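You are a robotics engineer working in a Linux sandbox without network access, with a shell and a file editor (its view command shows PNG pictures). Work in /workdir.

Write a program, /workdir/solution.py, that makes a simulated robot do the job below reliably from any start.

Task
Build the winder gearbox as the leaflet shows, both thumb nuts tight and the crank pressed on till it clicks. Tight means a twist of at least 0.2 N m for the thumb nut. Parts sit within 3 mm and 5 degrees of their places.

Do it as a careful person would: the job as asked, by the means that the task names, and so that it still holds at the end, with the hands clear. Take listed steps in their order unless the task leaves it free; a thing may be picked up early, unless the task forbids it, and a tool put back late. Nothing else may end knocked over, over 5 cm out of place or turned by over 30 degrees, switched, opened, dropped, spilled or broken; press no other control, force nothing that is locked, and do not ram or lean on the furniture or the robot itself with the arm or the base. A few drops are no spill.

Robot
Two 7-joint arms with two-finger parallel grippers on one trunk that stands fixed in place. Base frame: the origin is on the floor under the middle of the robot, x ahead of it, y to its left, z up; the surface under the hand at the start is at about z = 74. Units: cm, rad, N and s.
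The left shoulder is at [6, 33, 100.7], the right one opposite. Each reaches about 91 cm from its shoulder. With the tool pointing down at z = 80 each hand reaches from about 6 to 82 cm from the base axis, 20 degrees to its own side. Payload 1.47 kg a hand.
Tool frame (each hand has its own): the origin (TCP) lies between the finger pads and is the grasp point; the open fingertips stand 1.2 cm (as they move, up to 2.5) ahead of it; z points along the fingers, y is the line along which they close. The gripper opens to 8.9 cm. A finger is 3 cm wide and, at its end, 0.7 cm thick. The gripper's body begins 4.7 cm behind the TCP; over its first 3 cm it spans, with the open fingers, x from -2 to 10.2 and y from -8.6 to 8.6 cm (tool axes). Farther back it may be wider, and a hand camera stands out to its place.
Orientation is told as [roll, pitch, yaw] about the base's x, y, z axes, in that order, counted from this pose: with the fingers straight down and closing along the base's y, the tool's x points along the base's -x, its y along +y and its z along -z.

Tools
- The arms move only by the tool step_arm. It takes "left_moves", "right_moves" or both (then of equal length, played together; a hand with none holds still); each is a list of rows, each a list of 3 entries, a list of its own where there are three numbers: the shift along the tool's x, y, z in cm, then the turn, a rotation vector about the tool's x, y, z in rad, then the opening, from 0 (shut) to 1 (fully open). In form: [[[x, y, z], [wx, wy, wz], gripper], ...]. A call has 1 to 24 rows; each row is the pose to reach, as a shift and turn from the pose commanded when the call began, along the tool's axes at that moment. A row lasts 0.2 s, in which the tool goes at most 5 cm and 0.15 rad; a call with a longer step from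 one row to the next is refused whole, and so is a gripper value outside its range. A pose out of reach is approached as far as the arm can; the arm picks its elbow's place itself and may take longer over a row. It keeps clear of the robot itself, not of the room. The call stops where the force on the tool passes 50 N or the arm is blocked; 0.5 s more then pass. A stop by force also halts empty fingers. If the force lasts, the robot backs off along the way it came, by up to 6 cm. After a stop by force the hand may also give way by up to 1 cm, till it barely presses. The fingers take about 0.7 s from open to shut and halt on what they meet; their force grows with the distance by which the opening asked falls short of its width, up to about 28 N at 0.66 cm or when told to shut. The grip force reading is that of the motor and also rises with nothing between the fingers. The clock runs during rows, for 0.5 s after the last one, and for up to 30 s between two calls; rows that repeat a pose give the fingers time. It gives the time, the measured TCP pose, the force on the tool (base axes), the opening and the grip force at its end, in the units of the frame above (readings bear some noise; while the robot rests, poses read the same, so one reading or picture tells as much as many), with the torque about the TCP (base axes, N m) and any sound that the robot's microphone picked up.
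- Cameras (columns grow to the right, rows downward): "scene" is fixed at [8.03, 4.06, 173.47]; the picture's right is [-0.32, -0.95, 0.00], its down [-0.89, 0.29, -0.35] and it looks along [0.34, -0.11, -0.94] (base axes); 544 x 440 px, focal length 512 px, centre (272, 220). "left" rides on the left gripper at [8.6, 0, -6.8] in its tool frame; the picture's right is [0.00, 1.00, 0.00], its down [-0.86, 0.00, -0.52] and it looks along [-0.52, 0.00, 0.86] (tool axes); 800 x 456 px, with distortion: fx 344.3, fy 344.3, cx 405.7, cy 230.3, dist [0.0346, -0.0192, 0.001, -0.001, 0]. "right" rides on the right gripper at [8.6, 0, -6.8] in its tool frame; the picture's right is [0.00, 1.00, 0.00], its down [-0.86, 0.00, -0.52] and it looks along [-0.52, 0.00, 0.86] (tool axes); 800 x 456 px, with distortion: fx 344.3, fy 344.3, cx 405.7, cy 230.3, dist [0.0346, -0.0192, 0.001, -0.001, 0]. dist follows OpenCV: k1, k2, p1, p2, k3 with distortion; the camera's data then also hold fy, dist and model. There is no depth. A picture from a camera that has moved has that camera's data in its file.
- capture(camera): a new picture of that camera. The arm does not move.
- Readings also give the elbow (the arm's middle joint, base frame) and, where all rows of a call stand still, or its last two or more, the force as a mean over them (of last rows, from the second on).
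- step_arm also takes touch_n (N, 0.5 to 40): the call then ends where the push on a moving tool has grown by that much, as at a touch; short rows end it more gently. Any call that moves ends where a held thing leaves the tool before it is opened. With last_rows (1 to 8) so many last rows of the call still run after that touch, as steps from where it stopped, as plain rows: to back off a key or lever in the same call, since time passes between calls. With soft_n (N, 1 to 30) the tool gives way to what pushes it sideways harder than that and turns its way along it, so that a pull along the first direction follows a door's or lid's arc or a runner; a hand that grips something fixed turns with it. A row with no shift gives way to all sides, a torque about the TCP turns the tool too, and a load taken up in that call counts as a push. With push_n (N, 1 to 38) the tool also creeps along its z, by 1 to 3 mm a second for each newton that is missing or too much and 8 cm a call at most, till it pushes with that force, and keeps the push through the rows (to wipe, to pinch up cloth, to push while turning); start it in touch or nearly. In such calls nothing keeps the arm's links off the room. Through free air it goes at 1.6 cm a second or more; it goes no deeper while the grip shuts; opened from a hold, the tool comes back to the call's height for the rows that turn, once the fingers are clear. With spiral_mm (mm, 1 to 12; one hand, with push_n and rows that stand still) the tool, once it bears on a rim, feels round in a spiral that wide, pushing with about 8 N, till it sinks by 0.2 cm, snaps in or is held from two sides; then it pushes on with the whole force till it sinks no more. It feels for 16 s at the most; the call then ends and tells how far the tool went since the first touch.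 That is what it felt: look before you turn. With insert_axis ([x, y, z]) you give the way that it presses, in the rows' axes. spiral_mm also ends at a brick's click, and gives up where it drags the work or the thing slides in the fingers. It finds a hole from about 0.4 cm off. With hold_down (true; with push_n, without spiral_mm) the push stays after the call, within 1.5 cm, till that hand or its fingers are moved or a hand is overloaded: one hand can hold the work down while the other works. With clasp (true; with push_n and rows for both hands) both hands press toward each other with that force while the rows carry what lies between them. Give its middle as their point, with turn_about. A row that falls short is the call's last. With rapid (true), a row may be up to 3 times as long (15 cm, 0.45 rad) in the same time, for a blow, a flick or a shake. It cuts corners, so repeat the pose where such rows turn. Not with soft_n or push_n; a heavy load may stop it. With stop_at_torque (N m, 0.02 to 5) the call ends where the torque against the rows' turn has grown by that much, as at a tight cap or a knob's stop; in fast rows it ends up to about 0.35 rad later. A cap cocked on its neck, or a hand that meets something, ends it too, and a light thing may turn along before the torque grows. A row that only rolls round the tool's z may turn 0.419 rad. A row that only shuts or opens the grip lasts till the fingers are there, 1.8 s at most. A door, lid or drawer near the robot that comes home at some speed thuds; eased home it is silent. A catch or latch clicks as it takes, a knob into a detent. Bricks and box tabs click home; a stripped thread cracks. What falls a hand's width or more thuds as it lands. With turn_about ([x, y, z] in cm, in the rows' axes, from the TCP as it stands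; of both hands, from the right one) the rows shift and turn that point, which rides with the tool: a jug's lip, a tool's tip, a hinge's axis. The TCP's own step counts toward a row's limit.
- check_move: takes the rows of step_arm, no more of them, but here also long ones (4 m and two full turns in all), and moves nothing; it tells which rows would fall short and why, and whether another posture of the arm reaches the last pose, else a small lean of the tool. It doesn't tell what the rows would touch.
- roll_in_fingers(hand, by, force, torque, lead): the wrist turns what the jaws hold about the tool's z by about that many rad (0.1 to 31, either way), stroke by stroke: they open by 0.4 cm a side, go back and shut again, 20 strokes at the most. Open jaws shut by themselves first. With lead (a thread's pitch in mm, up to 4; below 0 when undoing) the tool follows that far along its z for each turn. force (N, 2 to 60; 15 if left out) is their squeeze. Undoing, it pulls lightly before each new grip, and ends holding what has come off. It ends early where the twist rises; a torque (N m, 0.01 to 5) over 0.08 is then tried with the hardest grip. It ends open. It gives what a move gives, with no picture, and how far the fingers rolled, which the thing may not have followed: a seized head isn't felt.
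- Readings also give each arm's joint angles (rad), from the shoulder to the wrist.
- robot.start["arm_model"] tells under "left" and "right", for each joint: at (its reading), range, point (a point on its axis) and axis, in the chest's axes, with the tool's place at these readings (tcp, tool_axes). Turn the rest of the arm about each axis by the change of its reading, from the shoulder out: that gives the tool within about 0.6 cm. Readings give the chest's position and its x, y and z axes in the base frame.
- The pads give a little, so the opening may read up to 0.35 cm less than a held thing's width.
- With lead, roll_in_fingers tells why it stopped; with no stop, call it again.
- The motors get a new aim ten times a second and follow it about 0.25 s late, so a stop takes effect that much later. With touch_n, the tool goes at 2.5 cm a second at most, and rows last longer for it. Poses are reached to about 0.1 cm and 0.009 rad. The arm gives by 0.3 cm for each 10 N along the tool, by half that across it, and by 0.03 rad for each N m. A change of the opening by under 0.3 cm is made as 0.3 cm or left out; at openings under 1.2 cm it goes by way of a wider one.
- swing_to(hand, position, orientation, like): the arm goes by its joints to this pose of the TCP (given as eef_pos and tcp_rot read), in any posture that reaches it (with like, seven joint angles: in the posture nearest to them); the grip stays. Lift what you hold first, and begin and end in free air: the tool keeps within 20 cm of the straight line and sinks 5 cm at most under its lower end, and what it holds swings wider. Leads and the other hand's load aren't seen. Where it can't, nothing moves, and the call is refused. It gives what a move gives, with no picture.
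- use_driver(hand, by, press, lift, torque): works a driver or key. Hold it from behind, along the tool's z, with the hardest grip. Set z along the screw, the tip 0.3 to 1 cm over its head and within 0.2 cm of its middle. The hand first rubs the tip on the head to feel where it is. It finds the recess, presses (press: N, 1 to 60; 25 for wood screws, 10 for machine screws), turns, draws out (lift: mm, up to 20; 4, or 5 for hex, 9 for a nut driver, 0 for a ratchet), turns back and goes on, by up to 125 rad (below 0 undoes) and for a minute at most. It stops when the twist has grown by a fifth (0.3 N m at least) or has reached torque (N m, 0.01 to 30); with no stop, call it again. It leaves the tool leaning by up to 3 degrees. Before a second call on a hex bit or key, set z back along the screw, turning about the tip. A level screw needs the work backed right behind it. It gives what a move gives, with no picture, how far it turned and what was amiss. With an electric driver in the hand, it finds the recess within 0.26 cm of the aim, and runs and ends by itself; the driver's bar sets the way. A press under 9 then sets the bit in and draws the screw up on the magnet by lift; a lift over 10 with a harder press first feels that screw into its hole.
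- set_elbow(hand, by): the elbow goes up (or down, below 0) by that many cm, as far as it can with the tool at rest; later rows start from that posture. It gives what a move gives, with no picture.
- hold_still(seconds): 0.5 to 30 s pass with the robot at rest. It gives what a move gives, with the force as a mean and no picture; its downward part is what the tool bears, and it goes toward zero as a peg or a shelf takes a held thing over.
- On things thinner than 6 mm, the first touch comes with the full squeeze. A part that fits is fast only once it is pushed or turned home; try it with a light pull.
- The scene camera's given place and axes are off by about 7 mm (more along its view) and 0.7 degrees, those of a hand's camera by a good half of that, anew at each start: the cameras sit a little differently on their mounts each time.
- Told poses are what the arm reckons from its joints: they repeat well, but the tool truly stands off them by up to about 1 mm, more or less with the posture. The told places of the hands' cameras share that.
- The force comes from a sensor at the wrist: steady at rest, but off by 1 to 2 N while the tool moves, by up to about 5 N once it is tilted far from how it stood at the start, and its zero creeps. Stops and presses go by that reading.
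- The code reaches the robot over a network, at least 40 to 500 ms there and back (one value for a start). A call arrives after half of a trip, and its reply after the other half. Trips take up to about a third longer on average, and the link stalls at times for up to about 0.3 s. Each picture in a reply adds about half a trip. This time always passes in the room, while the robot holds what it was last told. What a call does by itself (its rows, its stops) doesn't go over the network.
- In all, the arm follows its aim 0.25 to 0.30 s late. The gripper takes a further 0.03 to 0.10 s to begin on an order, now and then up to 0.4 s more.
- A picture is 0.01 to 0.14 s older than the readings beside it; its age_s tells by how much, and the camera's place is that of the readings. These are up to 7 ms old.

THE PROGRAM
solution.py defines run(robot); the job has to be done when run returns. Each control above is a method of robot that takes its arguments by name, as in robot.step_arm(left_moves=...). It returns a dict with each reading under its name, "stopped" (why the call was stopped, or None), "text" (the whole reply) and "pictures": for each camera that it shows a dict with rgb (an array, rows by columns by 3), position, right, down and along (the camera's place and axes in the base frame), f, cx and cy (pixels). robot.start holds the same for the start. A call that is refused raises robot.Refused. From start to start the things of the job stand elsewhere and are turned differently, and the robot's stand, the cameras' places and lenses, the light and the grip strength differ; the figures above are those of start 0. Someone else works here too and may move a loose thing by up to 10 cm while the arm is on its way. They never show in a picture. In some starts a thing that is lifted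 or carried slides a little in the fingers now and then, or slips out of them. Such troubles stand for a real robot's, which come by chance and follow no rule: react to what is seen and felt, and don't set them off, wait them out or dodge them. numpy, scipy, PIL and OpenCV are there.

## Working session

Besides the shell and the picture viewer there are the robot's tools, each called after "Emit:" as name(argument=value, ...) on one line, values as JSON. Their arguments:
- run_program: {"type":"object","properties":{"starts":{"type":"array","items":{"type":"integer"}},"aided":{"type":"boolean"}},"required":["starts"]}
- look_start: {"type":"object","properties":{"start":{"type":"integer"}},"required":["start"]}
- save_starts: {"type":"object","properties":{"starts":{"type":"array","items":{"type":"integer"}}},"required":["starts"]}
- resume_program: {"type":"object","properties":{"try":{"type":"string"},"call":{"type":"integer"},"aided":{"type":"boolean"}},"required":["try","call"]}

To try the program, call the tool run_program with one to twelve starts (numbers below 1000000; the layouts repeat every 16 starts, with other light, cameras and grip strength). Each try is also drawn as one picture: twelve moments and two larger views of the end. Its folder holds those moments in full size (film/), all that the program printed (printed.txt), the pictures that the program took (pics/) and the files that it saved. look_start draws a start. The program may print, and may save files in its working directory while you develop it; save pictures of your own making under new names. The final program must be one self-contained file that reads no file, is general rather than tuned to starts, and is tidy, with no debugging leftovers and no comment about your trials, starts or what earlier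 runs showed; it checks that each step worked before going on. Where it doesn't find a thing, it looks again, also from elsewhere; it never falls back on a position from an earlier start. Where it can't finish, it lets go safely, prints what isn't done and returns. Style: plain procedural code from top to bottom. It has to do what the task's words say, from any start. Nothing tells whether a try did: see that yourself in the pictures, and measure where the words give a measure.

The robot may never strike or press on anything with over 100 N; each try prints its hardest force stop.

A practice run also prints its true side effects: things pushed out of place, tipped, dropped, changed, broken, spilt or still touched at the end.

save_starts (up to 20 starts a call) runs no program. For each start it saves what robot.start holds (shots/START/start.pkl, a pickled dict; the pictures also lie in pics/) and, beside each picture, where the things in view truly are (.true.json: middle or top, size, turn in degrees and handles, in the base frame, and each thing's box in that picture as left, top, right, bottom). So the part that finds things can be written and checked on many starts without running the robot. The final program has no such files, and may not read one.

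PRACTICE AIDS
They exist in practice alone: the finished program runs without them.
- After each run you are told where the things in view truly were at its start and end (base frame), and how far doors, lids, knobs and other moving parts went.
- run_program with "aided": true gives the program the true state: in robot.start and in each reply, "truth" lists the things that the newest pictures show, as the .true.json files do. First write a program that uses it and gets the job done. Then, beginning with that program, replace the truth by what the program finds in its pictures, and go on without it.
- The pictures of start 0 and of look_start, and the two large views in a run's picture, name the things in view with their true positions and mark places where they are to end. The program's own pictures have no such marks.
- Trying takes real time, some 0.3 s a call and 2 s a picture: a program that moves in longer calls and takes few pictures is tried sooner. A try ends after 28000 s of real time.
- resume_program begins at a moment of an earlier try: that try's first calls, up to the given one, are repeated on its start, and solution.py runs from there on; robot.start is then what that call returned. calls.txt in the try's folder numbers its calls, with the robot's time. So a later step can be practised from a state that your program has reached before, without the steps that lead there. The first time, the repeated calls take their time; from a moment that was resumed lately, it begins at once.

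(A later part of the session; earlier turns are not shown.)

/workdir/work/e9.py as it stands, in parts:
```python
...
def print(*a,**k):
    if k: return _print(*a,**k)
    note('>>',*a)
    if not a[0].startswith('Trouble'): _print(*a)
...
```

Emit:
run_program(starts=[100,101,102,103,104,105,106,107,108,109,110,111])

```text
start 100: the program ran to its end; ended at 936 s after 444 calls; force stops 0; side effects: none; picture: runs/038_start100/film.png
truly, at the start (base frame, cm): crank gear middle [62.0, 14.7, 76.1], turned 140.0 degrees; double gear middle [73.6, 12.2, 77.0], turned -76.0 degrees; spool pinion middle [66.9, 7.3, 77.0], turned 89.0 degrees; ball bearing middle [65.5, -13.0, 74.4], turned 169.0 degrees; ball bearing middle [34.4, -27.8, 74.4], turned -41.0 degrees; ball bearing middle [36.6, -12.7, 74.4], turned 129.0 degrees; ball bearing middle [58.6, -41.0, 74.4], turned 175.0 degrees; ball bearing middle [61.9, -33.0, 74.4], turned -70.0 degrees; ball bearing middle [41.4, -31.7, 74.4], turned -123.0 degrees; bearing plate middle [36.5, 6.7, 74.4], turned -100.0 degrees; spacer tube middle [45.2, -12.1, 76.0], turned 37.0 degrees; spacer tube middle [61.6, -22.0, 76.0], turned -55.0 degrees; thumb nut middle [38.6, -49.8, 74.6], turned -175.0 degrees; thumb nut middle [49.8, -37.0, 74.6], turned 139.0 degrees; crank middle [68.5, -1.7, 74.9], turned -79.0 degrees; brown mailer middle [44.5, 54.0, 74.1], turned -90.0 degrees
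truly, at the end (base frame, cm): crank gear middle [53.4, -13.4, 79.3], turned -65.0 degrees; double gear middle [53.4, -17.0, 78.3], turned -116.0 degrees; spool pinion middle [53.4, -20.6, 78.3], turned 146.0 degrees; ball bearing middle [53.3, -20.6, 75.9], turned 122.0 degrees; ball bearing middle [53.4, -17.0, 80.8], turned -29.0 degrees; ball bearing middle [53.5, -13.4, 80.8], turned 14.0 degrees; ball bearing middle [53.5, -13.4, 75.9], turned 124.0 degrees; ball bearing middle [53.3, -20.6, 80.8], turned 23.0 degrees; bearing plate middle [53.4, -17.0, 80.4], turned -91.0 degrees; spacer tube middle [53.5, -8.8, 78.0], turned -159.0 degrees; spacer tube middle [53.3, -25.2, 78.0], turned 50.0 degrees; thumb nut middle [53.5, -8.8, 81.5], turned -160.0 degrees; thumb nut middle [53.3, -25.2, 81.5], turned -52.0 degrees; crank middle [53.4, -15.4, 84.3], turned -91.0 degrees; brown mailer right front ear middle [35.6, 41.8, 74.1], turned to -0.0 degrees (shut 90.0, open 0.0); brown mailer right outer wall middle [44.5, 41.3, 74.1], turned to 0.0 degrees (shut 90.0, open 0.0)
truly, parts that move: brown mailer right front ear turns from 90 (shut) to 0 (open) degrees: -0 at the start, -0 to -0 on the way, -0 at the end; brown mailer right outer wall turns from 90 (shut) to 0 (open) degrees: 0 at the start, 0 to 0 on the way, 0 at the end
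The gearbox is built: both thumb nuts are tight and the crank has clicked.

start 101: the program ran to its end; ended at 884 s after 401 calls; force stops 0; side effects: none; picture: runs/038_start101/film.png
truly, at the start (base frame, cm): crank gear middle [34.6, 20.5, 77.9], turned -80.0 degrees; double gear middle [58.7, 6.6, 76.8], turned -150.0 degrees; spool pinion middle [35.9, 12.4, 77.0], turned 145.0 degrees; ball bearing middle [62.1, -25.2, 74.4], turned 37.0 degrees; ball bearing middle [51.8, -37.5, 74.4], turned 50.0 degrees; ball bearing middle [49.7, -24.2, 74.4], turned 71.0 degrees; ball bearing middle [41.3, -24.4, 74.4], turned 99.0 degrees; ball bearing middle [37.0, -16.6, 74.4], turned -90.0 degrees; ball bearing middle [44.8, -33.3, 74.4], turned -71.0 degrees; bearing plate middle [32.3, -4.2, 74.4], turned -119.0 degrees; spacer tube middle [55.0, 35.9, 76.0], turned -6.0 degrees; spacer tube middle [56.8, 31.6, 76.0], turned 164.0 degrees; thumb nut middle [62.2, -18.1, 74.6], turned -109.0 degrees; thumb nut middle [41.2, -39.6, 74.6], turned -153.0 degrees; crank middle [49.3, 11.5, 75.2], turned 17.0 degrees; gear holder middle [51.9, 16.9, 74.7], turned -75.0 degrees
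truly, at the end (base frame, cm): crank gear middle [48.7, -3.5, 79.3], turned 132.0 degrees; double gear middle [48.6, -7.1, 78.3], turned -147.0 degrees; spool pinion middle [48.6, -10.7, 78.3], turned 174.0 degrees; ball bearing middle [48.6, -10.7, 80.8], turned -162.0 degrees; ball bearing middle [48.7, -3.5, 80.8], turned 75.0 degrees; ball bearing middle [48.6, -7.1, 75.9], turned 50.0 degrees; ball bearing middle [48.7, -3.5, 75.9], turned -167.0 degrees; ball bearing middle [48.6, -10.7, 75.9], turned -37.0 degrees; ball bearing middle [48.6, -7.1, 80.8], turned 34.0 degrees; bearing plate middle [48.6, -7.1, 80.4], turned -91.0 degrees; spacer tube middle [48.7, 1.1, 78.0], turned -7.0 degrees; spacer tube middle [48.5, -15.3, 78.0], turned -16.0 degrees; thumb nut middle [48.5, -15.3, 81.5], turned 44.0 degrees; thumb nut middle [48.7, 1.1, 81.5], turned -33.0 degrees; crank middle [48.6, -5.6, 84.3], turned -91.0 degrees; brown mailer right inner wall middle [39.5, 44.8, 74.1], turned to 0.0 degrees (shut 90.0, open 0.0)
truly, parts that move: brown mailer right inner wall turns from 90 (shut) to 0 (open) degrees: 0 at the start, 0 to 0 on the way, 0 at the end
The gearbox is built: both thumb nuts are tight and the crank has clicked.

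start 102: the program ran to its end; ended at 1253 s after 602 calls; force stops 0; side effects: none; picture: runs/038_start102/film.png
truly, at the start (base frame, cm): crank gear middle [66.5, 11.5, 78.2], turned -142.0 degrees; double gear middle [54.3, 21.6, 77.0], turned -13.0 degrees; spool pinion middle [88.9, 18.1, 77.0], turned -157.0 degrees; ball bearing middle [64.9, -34.5, 74.4], turned -46.0 degrees; ball bearing middle [58.1, -36.4, 74.4], turned 11.0 degrees; ball bearing middle [76.7, -39.7, 74.4], turned -104.0 degrees; ball bearing middle [58.1, 2.2, 74.4], turned -178.0 degrees; ball bearing middle [79.8, -5.3, 74.4], turned 157.0 degrees; ball bearing middle [79.8, -24.0, 74.4], turned 28.0 degrees; bearing plate middle [51.8, -13.1, 74.4], turned 125.0 degrees; spacer tube middle [52.3, 1.4, 76.0], turned -48.0 degrees; spacer tube middle [66.6, 30.9, 76.0], turned -179.0 degrees; thumb nut middle [61.9, -26.6, 74.6], turned -167.0 degrees; thumb nut middle [79.4, -15.9, 74.6], turned -9.0 degrees; crank middle [54.8, 12.2, 74.9], turned 147.0 degrees
truly, at the end (base frame, cm): crank gear middle [68.4, -3.4, 79.3], turned 142.0 degrees; double gear middle [68.4, -7.0, 78.3], turned -76.0 degrees; spool pinion middle [68.4, -10.6, 78.3], turned -115.0 degrees; ball bearing middle [68.4, -7.0, 80.8], turned 76.0 degrees; ball bearing middle [68.4, -3.4, 75.9], turned 105.0 degrees; ball bearing middle [68.4, -10.6, 75.9], turned 135.0 degrees; ball bearing middle [68.4, -3.4, 80.8], turned 80.0 degrees; ball bearing middle [68.4, -10.6, 80.8], turned -105.0 degrees; bearing plate middle [68.4, -7.0, 80.4], turned 90.0 degrees; spacer tube middle [68.4, -15.2, 78.0], turned 102.0 degrees; spacer tube middle [68.4, 1.2, 78.0], turned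 8.0 degrees; thumb nut middle [68.4, -15.2, 81.5], turned -144.0 degrees; thumb nut middle [68.4, 1.2, 81.5], turned 1.0 degrees; crank middle [68.4, -5.4, 84.3], turned -90.0 degrees; brown mailer right inner wall middle [59.5, 44.9, 74.1], turned to 0.0 degrees (shut 90.0, open 0.0); red bracket middle [64.0, 36.2, 75.0], turned -98.0 degrees
truly, parts that move: brown mailer right front ear turns from 90 (shut) to 0 (open) degrees: -0 at the start, -0 to -0 on the way, -0 at the end; brown mailer right inner wall turns from 90 (shut) to 0 (open) degrees: 0 at the start, 0 to 0 on the way, 0 at the end
Trouble: the bearing is not where it was.
Trouble: the fingers met 0.0 cm where the bearing has 2.6.
Trouble: the bearing is not where it was.
Trouble: the fingers met 0.0 cm where the bearing has 2.6.
Trouble: the bearing has slipped out of the fingers.
Trouble: the thumb nut has slipped out of the fingers.
The gearbox is built: both thumb nuts are tight and the crank has clicked.

start 103: the program ran to its end; ended at 1433 s after 637 calls; force stops 0; side effects: none; picture: runs/038_start103/film.png
truly, at the start (base frame, cm): crank gear middle [76.3, 16.9, 78.2], turned 136.0 degrees; double gear middle [53.7, -8.3, 77.0], turned -172.0 degrees; spool pinion middle [78.8, -5.6, 77.0], turned 74.0 degrees; ball bearing middle [63.9, -29.2, 74.4], turned 156.0 degrees; ball bearing middle [89.2, -37.8, 74.4], turned -65.0 degrees; ball bearing middle [60.4, -3.9, 74.4], turned -88.0 degrees; ball bearing middle [70.6, -28.9, 74.4], turned -172.0 degrees; ball bearing middle [65.7, -46.1, 74.4], turned -73.0 degrees; ball bearing middle [79.4, -11.4, 74.4], turned 44.0 degrees; bearing plate middle [56.4, 18.3, 74.4], turned -129.0 degrees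; spacer tube middle [57.0, -27.7, 76.0], turned 21.0 degrees; spacer tube middle [68.8, 13.1, 76.3], turned 155.0 degrees; thumb nut middle [72.1, -47.2, 74.6], turned 169.0 degrees; thumb nut middle [72.1, -34.1, 74.6], turned 95.0 degrees; crank middle [53.4, 4.2, 74.9], turned 63.0 degrees; red bracket middle [64.0, 31.2, 75.0], turned -98.0 degrees
truly, at the end (base frame, cm): crank gear middle [68.6, -8.4, 79.3], turned 108.0 degrees; double gear middle [68.6, -12.0, 78.3], turned 174.0 degrees; spool pinion middle [68.6, -15.6, 78.3], turned -169.0 degrees; ball bearing middle [68.6, -8.4, 75.9], turned -17.0 degrees; ball bearing middle [68.6, -8.4, 80.8], turned 171.0 degrees; ball bearing middle [68.6, -15.6, 75.9], turned 3.0 degrees; ball bearing middle [68.5, -15.6, 80.8], turned 164.0 degrees; ball bearing middle [68.6, -12.0, 80.8], turned 75.0 degrees; bearing plate middle [68.6, -12.0, 80.4], turned -90.0 degrees; spacer tube middle [68.5, -20.2, 78.0], turned 22.0 degrees; spacer tube middle [68.6, -3.8, 78.0], turned 93.0 degrees; thumb nut middle [68.6, -3.8, 81.5], turned -110.0 degrees; thumb nut middle [68.5, -20.2, 81.5], turned -100.0 degrees; crank middle [68.6, -10.5, 84.3], turned -90.0 degrees; brown mailer right front ear middle [50.6, 46.8, 74.1], turned to -0.0 degrees (shut 90.0, open 0.0); brown mailer front wall middle [50.5, 59.0, 74.1], turned to 0.0 degrees (shut 90.0, open 0.0)
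truly, parts that move: brown mailer right front ear turns from 90 (shut) to 0 (open) degrees: -0 at the start, -0 to -0 on the way, -0 at the end; brown mailer front wall turns from 90 (shut) to 0 (open) degrees: 0 at the start, 0 to 0 on the way, 0 at the end
The gearbox is built: both thumb nuts are tight and the crank has clicked.

start 104: the program ran to its end; ended at 951 s after 445 calls; force stops 0; side effects: none; picture: runs/038_start104/film.png
truly, at the start (base frame, cm): crank gear middle [54.8, 21.2, 78.3], turned -86.0 degrees; double gear middle [55.4, 8.7, 77.3], turned -28.0 degrees; spool pinion middle [67.4, 3.9, 77.0], turned 162.0 degrees; ball bearing middle [49.9, -7.1, 74.4], turned 20.0 degrees; ball bearing middle [62.1, -22.3, 74.4], turned -162.0 degrees; ball bearing middle [60.6, -39.6, 74.4], turned -33.0 degrees; ball bearing middle [67.6, -11.8, 74.4], turned 144.0 degrees; ball bearing middle [44.1, -13.1, 74.4], turned 52.0 degrees; ball bearing middle [54.7, -22.8, 74.4], turned -39.0 degrees; bearing plate middle [42.5, 3.0, 74.4], turned 90.0 degrees; spacer tube middle [70.5, 26.1, 76.0], turned -91.0 degrees; spacer tube middle [46.7, 18.7, 76.0], turned -55.0 degrees; thumb nut middle [37.9, -19.0, 74.6], turned -150.0 degrees; thumb nut middle [61.0, -28.6, 74.6], turned 12.0 degrees; crank middle [66.7, 31.3, 74.9], turned 0.0 degrees; gearbox base middle [58.5, -7.0, 77.8], turned -90.0 degrees
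truly, at the end (base frame, cm): crank gear middle [58.5, -3.4, 79.3], turned 109.0 degrees; double gear middle [58.5, -7.0, 78.3], turned -8.0 degrees; spool pinion middle [58.5, -10.6, 78.3], turned -136.0 degrees; ball bearing middle [58.5, -10.6, 75.9], turned -47.0 degrees; ball bearing middle [58.5, -3.4, 75.9], turned 14.0 degrees; ball bearing middle [58.5, -3.4, 80.8], turned 173.0 degrees; ball bearing middle [58.5, -10.7, 80.8], turned -161.0 degrees; ball bearing middle [58.5, -7.0, 80.8], turned -42.0 degrees; bearing plate middle [58.5, -7.0, 80.4], turned 90.0 degrees; spacer tube middle [58.5, 1.2, 78.0], turned -83.0 degrees; spacer tube middle [58.5, -15.2, 78.0], turned 65.0 degrees; thumb nut middle [58.5, 1.2, 81.5], turned -178.0 degrees; thumb nut middle [58.4, -15.2, 81.5], turned -178.0 degrees; crank middle [58.5, -5.5, 84.3], turned -90.0 degrees; brown mailer right inner wall middle [49.5, 44.9, 74.1], turned to 0.0 degrees (shut 90.0, open 0.0); red bracket middle [54.0, 36.2, 75.0], turned -98.0 degrees
truly, parts that move: brown mailer right front ear turns from 90 (shut) to 0 (open) degrees: -0 at the start, -0 to -0 on the way, -0 at the end; brown mailer right inner wall turns from 90 (shut) to 0 (open) degrees: 0 at the start, 0 to 0 on the way, 0 at the end
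Trouble: the spacer has slipped out of the fingers.
The gearbox is built: both thumb nuts are tight and the crank has clicked.

start 105: the program ran to its end; ended at 941 s after 434 calls; force stops 0; side effects: none; picture: runs/038_start105/film.png
truly, at the start (base frame, cm): crank gear middle [60.9, 33.6, 77.9], turned -70.0 degrees; double gear middle [43.1, -6.0, 77.0], turned -126.0 degrees; spool pinion middle [62.9, 8.9, 77.0], turned -93.0 degrees; ball bearing middle [47.2, -27.9, 74.4], turned 175.0 degrees; ball bearing middle [44.4, -13.3, 74.4], turned -5.0 degrees; ball bearing middle [53.2, -26.8, 74.4], turned -59.0 degrees; ball bearing middle [64.7, -11.8, 74.4], turned -14.0 degrees; ball bearing middle [60.6, -22.7, 74.4], turned -141.0 degrees; ball bearing middle [36.7, -25.9, 74.4], turned 154.0 degrees; bearing plate middle [42.5, 10.5, 74.4], turned 96.0 degrees; spacer tube middle [34.1, 5.3, 76.0], turned -82.0 degrees; spacer tube middle [62.3, -7.4, 76.0], turned -43.0 degrees; thumb nut middle [34.0, -12.3, 74.6], turned -73.0 degrees; thumb nut middle [70.6, -43.7, 74.6], turned 137.0 degrees; crank middle [42.6, 29.0, 74.9], turned -88.0 degrees; gear holder middle [54.2, 17.9, 74.7], turned -90.0 degrees
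truly, at the end (base frame, cm): crank gear middle [53.7, -3.4, 79.3], turned 113.0 degrees; double gear middle [53.7, -6.9, 78.3], turned -165.0 degrees; spool pinion middle [53.7, -10.6, 78.3], turned -57.0 degrees; ball bearing middle [53.7, -6.9, 80.8], turned 172.0 degrees; ball bearing middle [53.7, -10.6, 75.9], turned -45.0 degrees; ball bearing middle [53.7, -10.6, 80.8], turned 105.0 degrees; ball bearing middle [53.7, -6.9, 75.9], turned -27.0 degrees; ball bearing middle [53.7, -3.3, 75.9], turned 39.0 degrees; ball bearing middle [53.7, -3.4, 80.8], turned -15.0 degrees; bearing plate middle [53.6, -7.0, 80.4], turned 90.0 degrees; spacer tube middle [53.7, 1.2, 78.0], turned 142.0 degrees; spacer tube middle [53.7, -15.2, 78.0], turned 108.0 degrees; thumb nut middle [53.7, -15.1, 81.5], turned -21.0 degrees; thumb nut middle [53.6, 1.3, 81.5], turned -159.0 degrees; crank middle [53.7, -5.5, 84.3], turned -90.0 degrees; brown mailer right inner wall middle [44.5, 44.8, 74.1], turned to 0.0 degrees (shut 90.0, open 0.0)
truly, parts that move: brown mailer right front ear turns from 90 (shut) to 0 (open) degrees: -0 at the start, -0 to -0 on the way, -0 at the end; brown mailer right inner wall turns from 90 (shut) to 0 (open) degrees: 0 at the start, 0 to 0 on the way, 0 at the end
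Trouble: the thumb nut has slipped out of the fingers.
The gearbox is built: both thumb nuts are tight and the crank has clicked.

start 106: the program ran to its end; ended at 953 s after 470 calls; force stops 0; side effects: none; picture: runs/038_start106/film.png
truly, at the start (base frame, cm): crank gear middle [38.9, -10.6, 77.9], turned 113.0 degrees; double gear middle [72.7, 19.9, 77.0], turned 35.0 degrees; spool pinion middle [64.7, 32.5, 77.0], turned -71.0 degrees; ball bearing middle [74.7, -34.0, 74.4], turned 9.0 degrees; ball bearing middle [38.6, -33.2, 74.4], turned 154.0 degrees; ball bearing middle [68.0, -34.1, 74.4], turned -160.0 degrees; ball bearing middle [61.7, 2.7, 74.4], turned 162.0 degrees; ball bearing middle [58.7, -39.2, 74.4], turned -123.0 degrees; ball bearing middle [57.7, -26.4, 74.4], turned 141.0 degrees; bearing plate middle [38.8, 24.1, 74.4], turned -46.0 degrees; spacer tube middle [66.4, 20.8, 76.0], turned 49.0 degrees; spacer tube middle [34.3, 0.3, 76.0], turned 153.0 degrees; thumb nut middle [63.1, -9.8, 74.6], turned 150.0 degrees; thumb nut middle [47.1, -22.9, 74.6], turned 64.0 degrees; crank middle [53.7, 22.5, 75.2], turned -108.0 degrees; gear holder middle [54.5, 18.7, 74.7], turned -87.0 degrees
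truly, at the end (base frame, cm): crank gear middle [53.5, -3.4, 79.3], turned -9.0 degrees; double gear middle [53.5, -6.9, 78.3], turned 49.0 degrees; spool pinion middle [53.5, -10.6, 78.3], turned -70.0 degrees; ball bearing middle [53.5, -3.4, 80.8], turned 45.0 degrees; ball bearing middle [53.5, -3.4, 75.9], turned 7.0 degrees; ball bearing middle [53.6, -10.6, 80.8], turned 14.0 degrees; ball bearing middle [53.5, -10.6, 75.9], turned 82.0 degrees; ball bearing middle [53.5, -6.9, 80.8], turned -96.0 degrees; bearing plate middle [53.5, -7.0, 80.4], turned -90.0 degrees; spacer tube middle [53.5, 1.2, 78.0], turned -115.0 degrees; spacer tube middle [53.6, -15.2, 78.0], turned 18.0 degrees; thumb nut middle [53.5, -15.2, 81.5], turned 4.0 degrees; thumb nut middle [53.5, 1.2, 81.5], turned -49.0 degrees; crank middle [53.5, -5.5, 84.3], turned -89.0 degrees; brown mailer right inner wall middle [44.5, 44.8, 74.1], turned to 0.0 degrees (shut 90.0, open 0.0); brown mailer right wall top middle [44.5, 48.0, 74.1], turned to 0.0 degrees (shut 90.0, open 0.0)
truly, parts that move: brown mailer right front ear turns from 90 (shut) to 0 (open) degrees: -0 at the start, -0 to -0 on the way, -0 at the end; brown mailer right inner wall turns from 90 (shut) to 0 (open) degrees: 0 at the start, 0 to 0 on the way, 0 at the end; brown mailer right wall top turns from 90 (shut) to 0 (open) degrees: 0 at the start, 0 to 0 on the way, 0 at the end
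Trouble: the fingers met something at the crank.
Trouble: the fingers met something at the crank.
The gearbox is built: both thumb nuts are tight and the crank has clicked.

start 107: the program ran to its end; ended at 1006 s after 453 calls; force stops 0; side effects: none; picture: runs/038_start107/film.png
truly, at the start (base frame, cm): crank gear middle [86.3, 21.2, 77.9], turned -180.0 degrees; double gear middle [57.5, 20.2, 77.3], turned 135.0 degrees; spool pinion middle [70.5, 20.3, 75.1], turned 111.0 degrees; ball bearing middle [64.3, -31.3, 74.4], turned 95.0 degrees; ball bearing middle [42.8, -14.1, 74.4], turned -52.0 degrees; ball bearing middle [71.6, -15.1, 74.4], turned -161.0 degrees; ball bearing middle [47.4, -26.3, 74.4], turned -85.0 degrees; ball bearing middle [66.5, -41.9, 74.4], turned -177.0 degrees; ball bearing middle [69.7, -28.1, 74.4], turned -107.0 degrees; bearing plate middle [49.5, -3.2, 74.4], turned 86.0 degrees; spacer tube middle [72.6, 25.4, 76.0], turned -54.0 degrees; spacer tube middle [71.2, 5.0, 76.0], turned -115.0 degrees; thumb nut middle [66.2, -22.2, 74.6], turned -72.0 degrees; thumb nut middle [54.1, -30.0, 74.6], turned 22.0 degrees; crank middle [48.6, 30.0, 74.9], turned 132.0 degrees; gear holder middle [60.3, 18.7, 74.7], turned -103.0 degrees
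truly, at the end (base frame, cm): crank gear middle [63.6, -3.4, 79.3], turned -59.0 degrees; double gear middle [63.6, -7.0, 78.3], turned -32.0 degrees; spool pinion middle [63.5, -10.7, 78.3], turned 151.0 degrees; ball bearing middle [63.6, -10.6, 80.8], turned -73.0 degrees; ball bearing middle [63.5, -10.6, 75.9], turned 125.0 degrees; ball bearing middle [63.6, -7.0, 80.8], turned -84.0 degrees; ball bearing middle [63.6, -3.4, 80.8], turned 38.0 degrees; ball bearing middle [63.6, -3.4, 75.9], turned 75.0 degrees; bearing plate middle [63.6, -7.0, 80.4], turned 90.0 degrees; spacer tube middle [63.6, 1.2, 78.0], turned 140.0 degrees; spacer tube middle [63.5, -15.2, 78.0], turned -41.0 degrees; thumb nut middle [63.5, -15.2, 81.5], turned 96.0 degrees; thumb nut middle [63.6, 1.2, 81.5], turned -78.0 degrees; crank middle [63.6, -5.4, 84.3], turned -90.0 degrees; brown mailer right inner wall middle [54.5, 44.9, 74.1], turned to 0.0 degrees (shut 90.0, open 0.0); brown mailer right wall top middle [54.5, 48.0, 74.1], turned to 0.0 degrees (shut 90.0, open 0.0)
truly, parts that move: brown mailer right inner wall turns from 90 (shut) to 0 (open) degrees: 0 at the start, 0 to 0 on the way, 0 at the end; brown mailer right front ear turns from 90 (shut) to 0 (open) degrees: -0 at the start, -0 to -0 on the way, -0 at the end; brown mailer right wall top turns from 90 (shut) to 0 (open) degrees: 0 at the start, 0 to 0 on the way, 0 at the end
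The gearbox is built: both thumb nuts are tight and the crank has clicked.

start 108: the program ran to its end; ended at 1065 s after 458 calls; force stops 0; side effects: none; picture: runs/038_start108/film.png
truly, at the start (base frame, cm): crank gear middle [66.9, 24.3, 78.2], turned -58.0 degrees; double gear middle [72.5, 12.1, 77.0], turned -38.0 degrees; spool pinion middle [73.5, -5.5, 77.0], turned 124.0 degrees; ball bearing middle [54.7, -6.2, 74.4], turned 158.0 degrees; ball bearing middle [66.0, -28.8, 74.4], turned 16.0 degrees; ball bearing middle [53.0, -35.2, 74.4], turned -122.0 degrees; ball bearing middle [74.6, 2.6, 74.4], turned -164.0 degrees; ball bearing middle [73.9, -30.5, 74.4], turned -63.0 degrees; ball bearing middle [74.6, -16.9, 74.4], turned 90.0 degrees; bearing plate middle [53.7, 19.9, 74.4], turned 93.0 degrees; spacer tube middle [59.8, 24.3, 76.3], turned -107.0 degrees; spacer tube middle [73.2, 23.6, 76.0], turned 117.0 degrees; thumb nut middle [43.5, -22.8, 74.6], turned -153.0 degrees; thumb nut middle [55.7, -23.5, 74.6], turned -145.0 degrees; crank middle [45.4, 13.6, 74.9], turned 24.0 degrees; gear holder middle [64.0, 20.9, 74.7], turned -94.0 degrees
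truly, at the end (base frame, cm): crank gear middle [63.6, -3.2, 79.3], turned 143.0 degrees; double gear middle [63.6, -6.9, 78.3], turned -20.0 degrees; spool pinion middle [63.6, -10.5, 78.3], turned -49.0 degrees; ball bearing middle [63.6, -10.5, 75.9], turned 104.0 degrees; ball bearing middle [63.6, -3.2, 75.9], turned -165.0 degrees; ball bearing middle [63.5, -6.9, 80.8], turned -107.0 degrees; ball bearing middle [63.6, -3.2, 80.8], turned 151.0 degrees; ball bearing middle [63.6, -10.5, 80.8], turned 114.0 degrees; bearing plate middle [63.6, -6.9, 80.4], turned -90.0 degrees; spacer tube middle [63.5, -15.1, 78.0], turned 28.0 degrees; spacer tube middle [63.6, 1.3, 78.0], turned -48.0 degrees; thumb nut middle [63.6, 1.3, 81.5], turned 130.0 degrees; thumb nut middle [63.5, -15.1, 81.5], turned 6.0 degrees; crank middle [63.6, -5.3, 84.3], turned -90.0 degrees; brown mailer right front ear middle [45.6, 51.8, 74.1], turned to -0.0 degrees (shut 90.0, open 0.0); brown mailer right inner wall middle [54.5, 44.8, 74.1], turned to 0.0 degrees (shut 90.0, open 0.0)
truly, parts that move: brown mailer right front ear turns from 90 (shut) to 0 (open) degrees: -0 at the start, -0 to -0 on the way, -0 at the end; brown mailer right inner wall turns from 90 (shut) to 0 (open) degrees: 0 at the start, 0 to 0 on the way, 0 at the end
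The gearbox is built: both thumb nuts are tight and the crank has clicked.

start 109: the program ran to its end; ended at 1093 s after 474 calls; force stops 0; side effects: none; picture: runs/038_start109/film.png
truly, at the start (base frame, cm): crank gear middle [36.6, -9.0, 77.9], turned -35.0 degrees; double gear middle [73.2, 13.5, 77.0], turned -24.0 degrees; spool pinion middle [41.8, 23.6, 75.1], turned -144.0 degrees; ball bearing middle [55.0, -30.0, 74.4], turned 56.0 degrees; ball bearing middle [63.8, -34.0, 74.4], turned -172.0 degrees; ball bearing middle [50.4, -41.3, 74.4], turned -119.0 degrees; ball bearing middle [45.8, -34.3, 74.4], turned 44.0 degrees; ball bearing middle [44.3, -7.9, 74.4], turned -111.0 degrees; ball bearing middle [73.6, -42.3, 74.4], turned 71.0 degrees; bearing plate middle [37.9, 15.8, 74.4], turned -90.0 degrees; spacer tube middle [39.5, 0.4, 76.0], turned -155.0 degrees; spacer tube middle [43.4, 16.4, 76.0], turned -130.0 degrees; thumb nut middle [41.6, -18.7, 74.6], turned -150.0 degrees; thumb nut middle [33.4, -24.0, 74.6], turned -92.0 degrees; crank middle [70.0, 26.6, 74.9], turned 139.0 degrees; gear holder middle [54.3, 14.1, 74.7], turned -91.0 degrees
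truly, at the end (base frame, cm): crank gear middle [53.4, -8.5, 79.3], turned -156.0 degrees; double gear middle [53.3, -12.1, 78.3], turned -19.0 degrees; spool pinion middle [53.2, -15.7, 78.3], turned -118.0 degrees; ball bearing middle [53.3, -15.7, 80.8], turned 49.0 degrees; ball bearing middle [53.3, -12.1, 80.8], turned -107.0 degrees; ball bearing middle [53.4, -8.5, 75.9], turned -137.0 degrees; ball bearing middle [53.3, -15.7, 75.9], turned 22.0 degrees; ball bearing middle [53.3, -8.5, 80.8], turned 80.0 degrees; bearing plate middle [53.3, -12.1, 80.4], turned -91.0 degrees; spacer tube middle [53.2, -20.3, 78.0], turned 7.0 degrees; spacer tube middle [53.4, -3.9, 78.0], turned 64.0 degrees; thumb nut middle [53.2, -20.3, 81.5], turned -19.0 degrees; thumb nut middle [53.4, -3.9, 81.5], turned -17.0 degrees; crank middle [53.3, -10.6, 84.3], turned -91.0 degrees; brown mailer right front ear middle [35.6, 46.8, 74.1], turned to -0.0 degrees (shut 90.0, open 0.0); brown mailer right inner wall middle [44.5, 39.8, 74.1], turned to 0.0 degrees (shut 90.0, open 0.0)
truly, parts that move: brown mailer right front ear turns from 90 (shut) to 0 (open) degrees: -0 at the start, -0 to -0 on the way, -0 at the end; brown mailer right inner wall turns from 90 (shut) to 0 (open) degrees: 0 at the start, 0 to 0 on the way, 0 at the end; brown mailer right wall top turns from 90 (shut) to 0 (open) degrees: 0 at the start, 0 to 0 on the way, 0 at the end; brown mailer right lid wing turns from 90 (shut) to 0 (open) degrees: 0 at the start, 0 to 0 on the way, 0 at the end
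Trouble: the spacer has slipped out of the fingers.
The gearbox is built: both thumb nuts are tight and the crank has clicked.

start 110: the program ran to its end; ended at 1088 s after 416 calls; force stops 0; side effects: none; picture: runs/038_start110/film.png
truly, at the start (base frame, cm): crank gear middle [34.9, 20.2, 77.9], turned 19.0 degrees; double gear middle [66.6, 19.0, 77.0], turned 167.0 degrees; spool pinion middle [54.0, 6.8, 77.3], turned -35.0 degrees; ball bearing middle [41.0, -13.7, 74.4], turned -53.0 degrees; ball bearing middle [61.5, -42.9, 74.4], turned -19.0 degrees; ball bearing middle [43.4, -20.3, 74.4], turned 82.0 degrees; ball bearing middle [42.7, -53.9, 74.4], turned -137.0 degrees; ball bearing middle [59.0, -33.6, 74.4], turned 4.0 degrees; ball bearing middle [47.0, -38.5, 74.4], turned 100.0 degrees; bearing plate middle [42.4, 1.9, 74.4], turned -90.0 degrees; spacer tube middle [46.5, 18.1, 76.0], turned 121.0 degrees; spacer tube middle [61.3, -13.1, 76.0], turned 138.0 degrees; thumb nut middle [44.5, -30.1, 74.6], turned 21.0 degrees; thumb nut middle [34.5, -35.4, 74.6], turned -33.0 degrees; crank middle [34.8, -6.7, 74.9], turned 64.0 degrees; gear holder middle [55.4, 8.2, 74.7], turned -94.0 degrees
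truly, at the end (base frame, cm): crank gear middle [53.3, -13.5, 79.2], turned -133.0 degrees; double gear middle [53.4, -17.1, 78.3], turned 176.0 degrees; spool pinion middle [53.3, -20.7, 78.4], turned 124.0 degrees; ball bearing middle [53.4, -17.1, 80.8], turned -6.0 degrees; ball bearing middle [53.3, -20.7, 75.9], turned 50.0 degrees; ball bearing middle [53.4, -13.5, 80.8], turned -152.0 degrees; ball bearing middle [53.3, -13.5, 75.9], turned -165.0 degrees; ball bearing middle [53.3, -20.7, 80.8], turned -77.0 degrees; bearing plate middle [53.3, -17.1, 80.4], turned -90.0 degrees; spacer tube middle [53.3, -8.9, 78.0], turned -29.0 degrees; spacer tube middle [53.3, -25.3, 78.0], turned -72.0 degrees; thumb nut middle [53.3, -25.3, 81.5], turned 176.0 degrees; thumb nut middle [53.3, -8.9, 81.5], turned -122.0 degrees; crank middle [53.3, -15.5, 84.3], turned -90.0 degrees; brown mailer right inner wall middle [44.5, 34.8, 74.1], turned to 0.0 degrees (shut 90.0, open 0.0); red bracket middle [49.0, 26.2, 75.0], turned -98.0 degrees
truly, parts that move: brown mailer right outer wall turns from 90 (shut) to 0 (open) degrees: 0 at the start, 0 to 0 on the way, 0 at the end; brown mailer right inner wall turns from 90 (shut) to 0 (open) degrees: 0 at the start, 0 to 0 on the way, 0 at the end; brown mailer right front ear turns from 90 (shut) to 0 (open) degrees: -0 at the start, -0 to -0 on the way, -0 at the end
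The gearbox is built: both thumb nuts are tight and the crank has clicked.

start 111: the program ran to its end; ended at 1087 s after 512 calls; force stops 0; side effects: none; picture: runs/038_start111/film.png
truly, at the start (base frame, cm): crank gear middle [43.3, 9.5, 77.9], turned 83.0 degrees; double gear middle [55.5, 29.0, 77.0], turned 178.0 degrees; spool pinion middle [75.5, 29.1, 77.0], turned -167.0 degrees; ball bearing middle [55.5, -30.6, 74.4], turned 5.0 degrees; ball bearing middle [57.1, -23.3, 74.4], turned -119.0 degrees; ball bearing middle [60.3, -43.0, 74.4], turned -72.0 degrees; ball bearing middle [50.7, -17.6, 74.4], turned -57.0 degrees; ball bearing middle [74.4, -43.0, 74.4], turned -124.0 degrees; ball bearing middle [63.2, -30.3, 74.4], turned -130.0 degrees; bearing plate middle [52.9, 15.2, 74.4], turned -90.0 degrees; spacer tube middle [84.8, 15.4, 76.0], turned -95.0 degrees; spacer tube middle [73.3, 2.5, 76.0], turned 38.0 degrees; thumb nut middle [55.3, -40.8, 74.6], turned -15.0 degrees; thumb nut middle [70.0, -33.7, 74.6], turned 0.0 degrees; crank middle [51.1, -6.0, 74.9], turned 74.0 degrees; gear holder middle [64.3, 17.9, 74.7], turned -90.0 degrees
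truly, at the end (base frame, cm): crank gear middle [63.5, -3.5, 79.3], turned -59.0 degrees; double gear middle [63.5, -7.1, 78.4], turned 117.0 degrees; spool pinion middle [63.6, -10.7, 78.3], turned -140.0 degrees; ball bearing middle [63.6, -10.7, 80.8], turned -171.0 degrees; ball bearing middle [63.6, -7.1, 80.8], turned -45.0 degrees; ball bearing middle [63.5, -10.7, 75.9], turned -76.0 degrees; ball bearing middle [63.6, -3.5, 80.8], turned 45.0 degrees; ball bearing middle [63.5, -3.5, 75.9], turned 46.0 degrees; bearing plate middle [63.6, -7.1, 80.4], turned -90.0 degrees; spacer tube middle [63.5, 1.1, 78.0], turned 39.0 degrees; spacer tube middle [63.6, -15.2, 78.0], turned 86.0 degrees; thumb nut middle [63.5, 1.2, 81.5], turned -56.0 degrees; thumb nut middle [63.5, -15.2, 81.5], turned -175.0 degrees; crank middle [63.6, -5.6, 84.3], turned -89.0 degrees; brown mailer right inner wall middle [54.5, 44.8, 74.1], turned to 0.0 degrees (shut 90.0, open 0.0); brown mailer right wall top middle [54.5, 48.0, 74.1], turned to 0.0 degrees (shut 90.0, open 0.0)
truly, parts that move: brown mailer right front ear turns from 90 (shut) to 0 (open) degrees: -0 at the start, -0 to -0 on the way, -0 at the end; brown mailer right inner wall turns from 90 (shut) to 0 (open) degrees: 0 at the start, 0 to 0 on the way, 0 at the end; brown mailer right wall top turns from 90 (shut) to 0 (open) degrees: 0 at the start, 0 to 0 on the way, 0 at the end
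The gearbox is built: both thumb nuts are tight and the crank has clicked.
```

View /workdir/runs/038_start102/film.png

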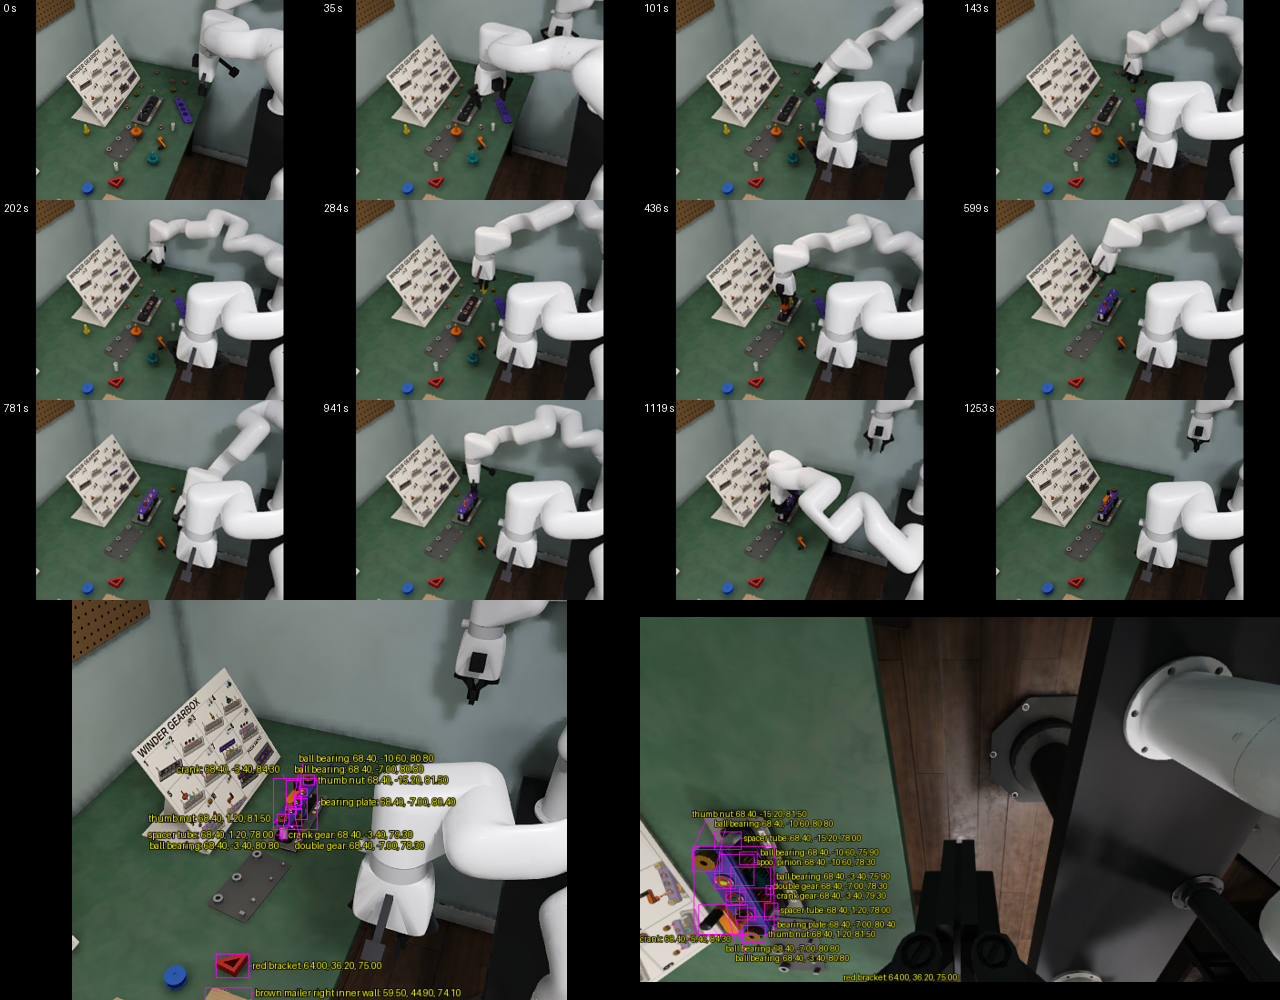

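```bash
cd /workdir; ls runs/038_start102 runs/038_start102/film; ls runs/038_start102/pics | wc -l; tail -12 runs/038_start102/calls.txt | cut -c1-220; ls work/*.png | head -30
```

```text
runs/038_start102:
calls.txt
film
film.png
pics
printed.txt
solution.py

runs/038_start102/film:
00_0s.png
01_35s.png
02_101s.png
03_143s.png
04_202s.png
05_284s.png
06_436s.png
07_599s.png
08_781s.png
09_941s.png
10_1119s.png
11_1253s.png
222
591 1233.3 s step_arm
592 1234.3 s step_arm
593 1235.5 s step_arm
594 1236.5 s step_arm
595 1237.4 s step_arm
596 1238.5 s step_arm
597 1240.9 s step_arm
598 1244.3 s step_arm
599 1247.0 s step_arm
600 1247.9 s step_arm
601 1250.3 s swing_to
602 1252.8 s swing_to
work/leaf0.png
work/leaf1.png
work/leaf2.png
work/leaf3.png
work/leaf4.png
work/leaf5.png
work/leaf6.png
work/m.png
work/m2.png
work/sc0.png
work/sc1.png
work/sc2.png
work/sc3.png
```

```bash
cd /workdir; python -c "
from PIL import Image
import glob
for f in sorted(glob.glob('work/leaf*.png')): print(f, Image.open(f).size)"; ls runs/038_start102/pics | tail -8
```

```text
work/leaf0.png (1600, 912)
work/leaf1.png (1600, 912)
work/leaf2.png (1600, 912)
work/leaf3.png (1600, 912)
work/leaf4.png (1600, 912)
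work/leaf5.png (1600, 912)
work/leaf6.png (1600, 912)
628_left.json
628_left.png
631_left.json
631_left.png
634_right.json
634_right.png
643_right.json
643_right.png
```

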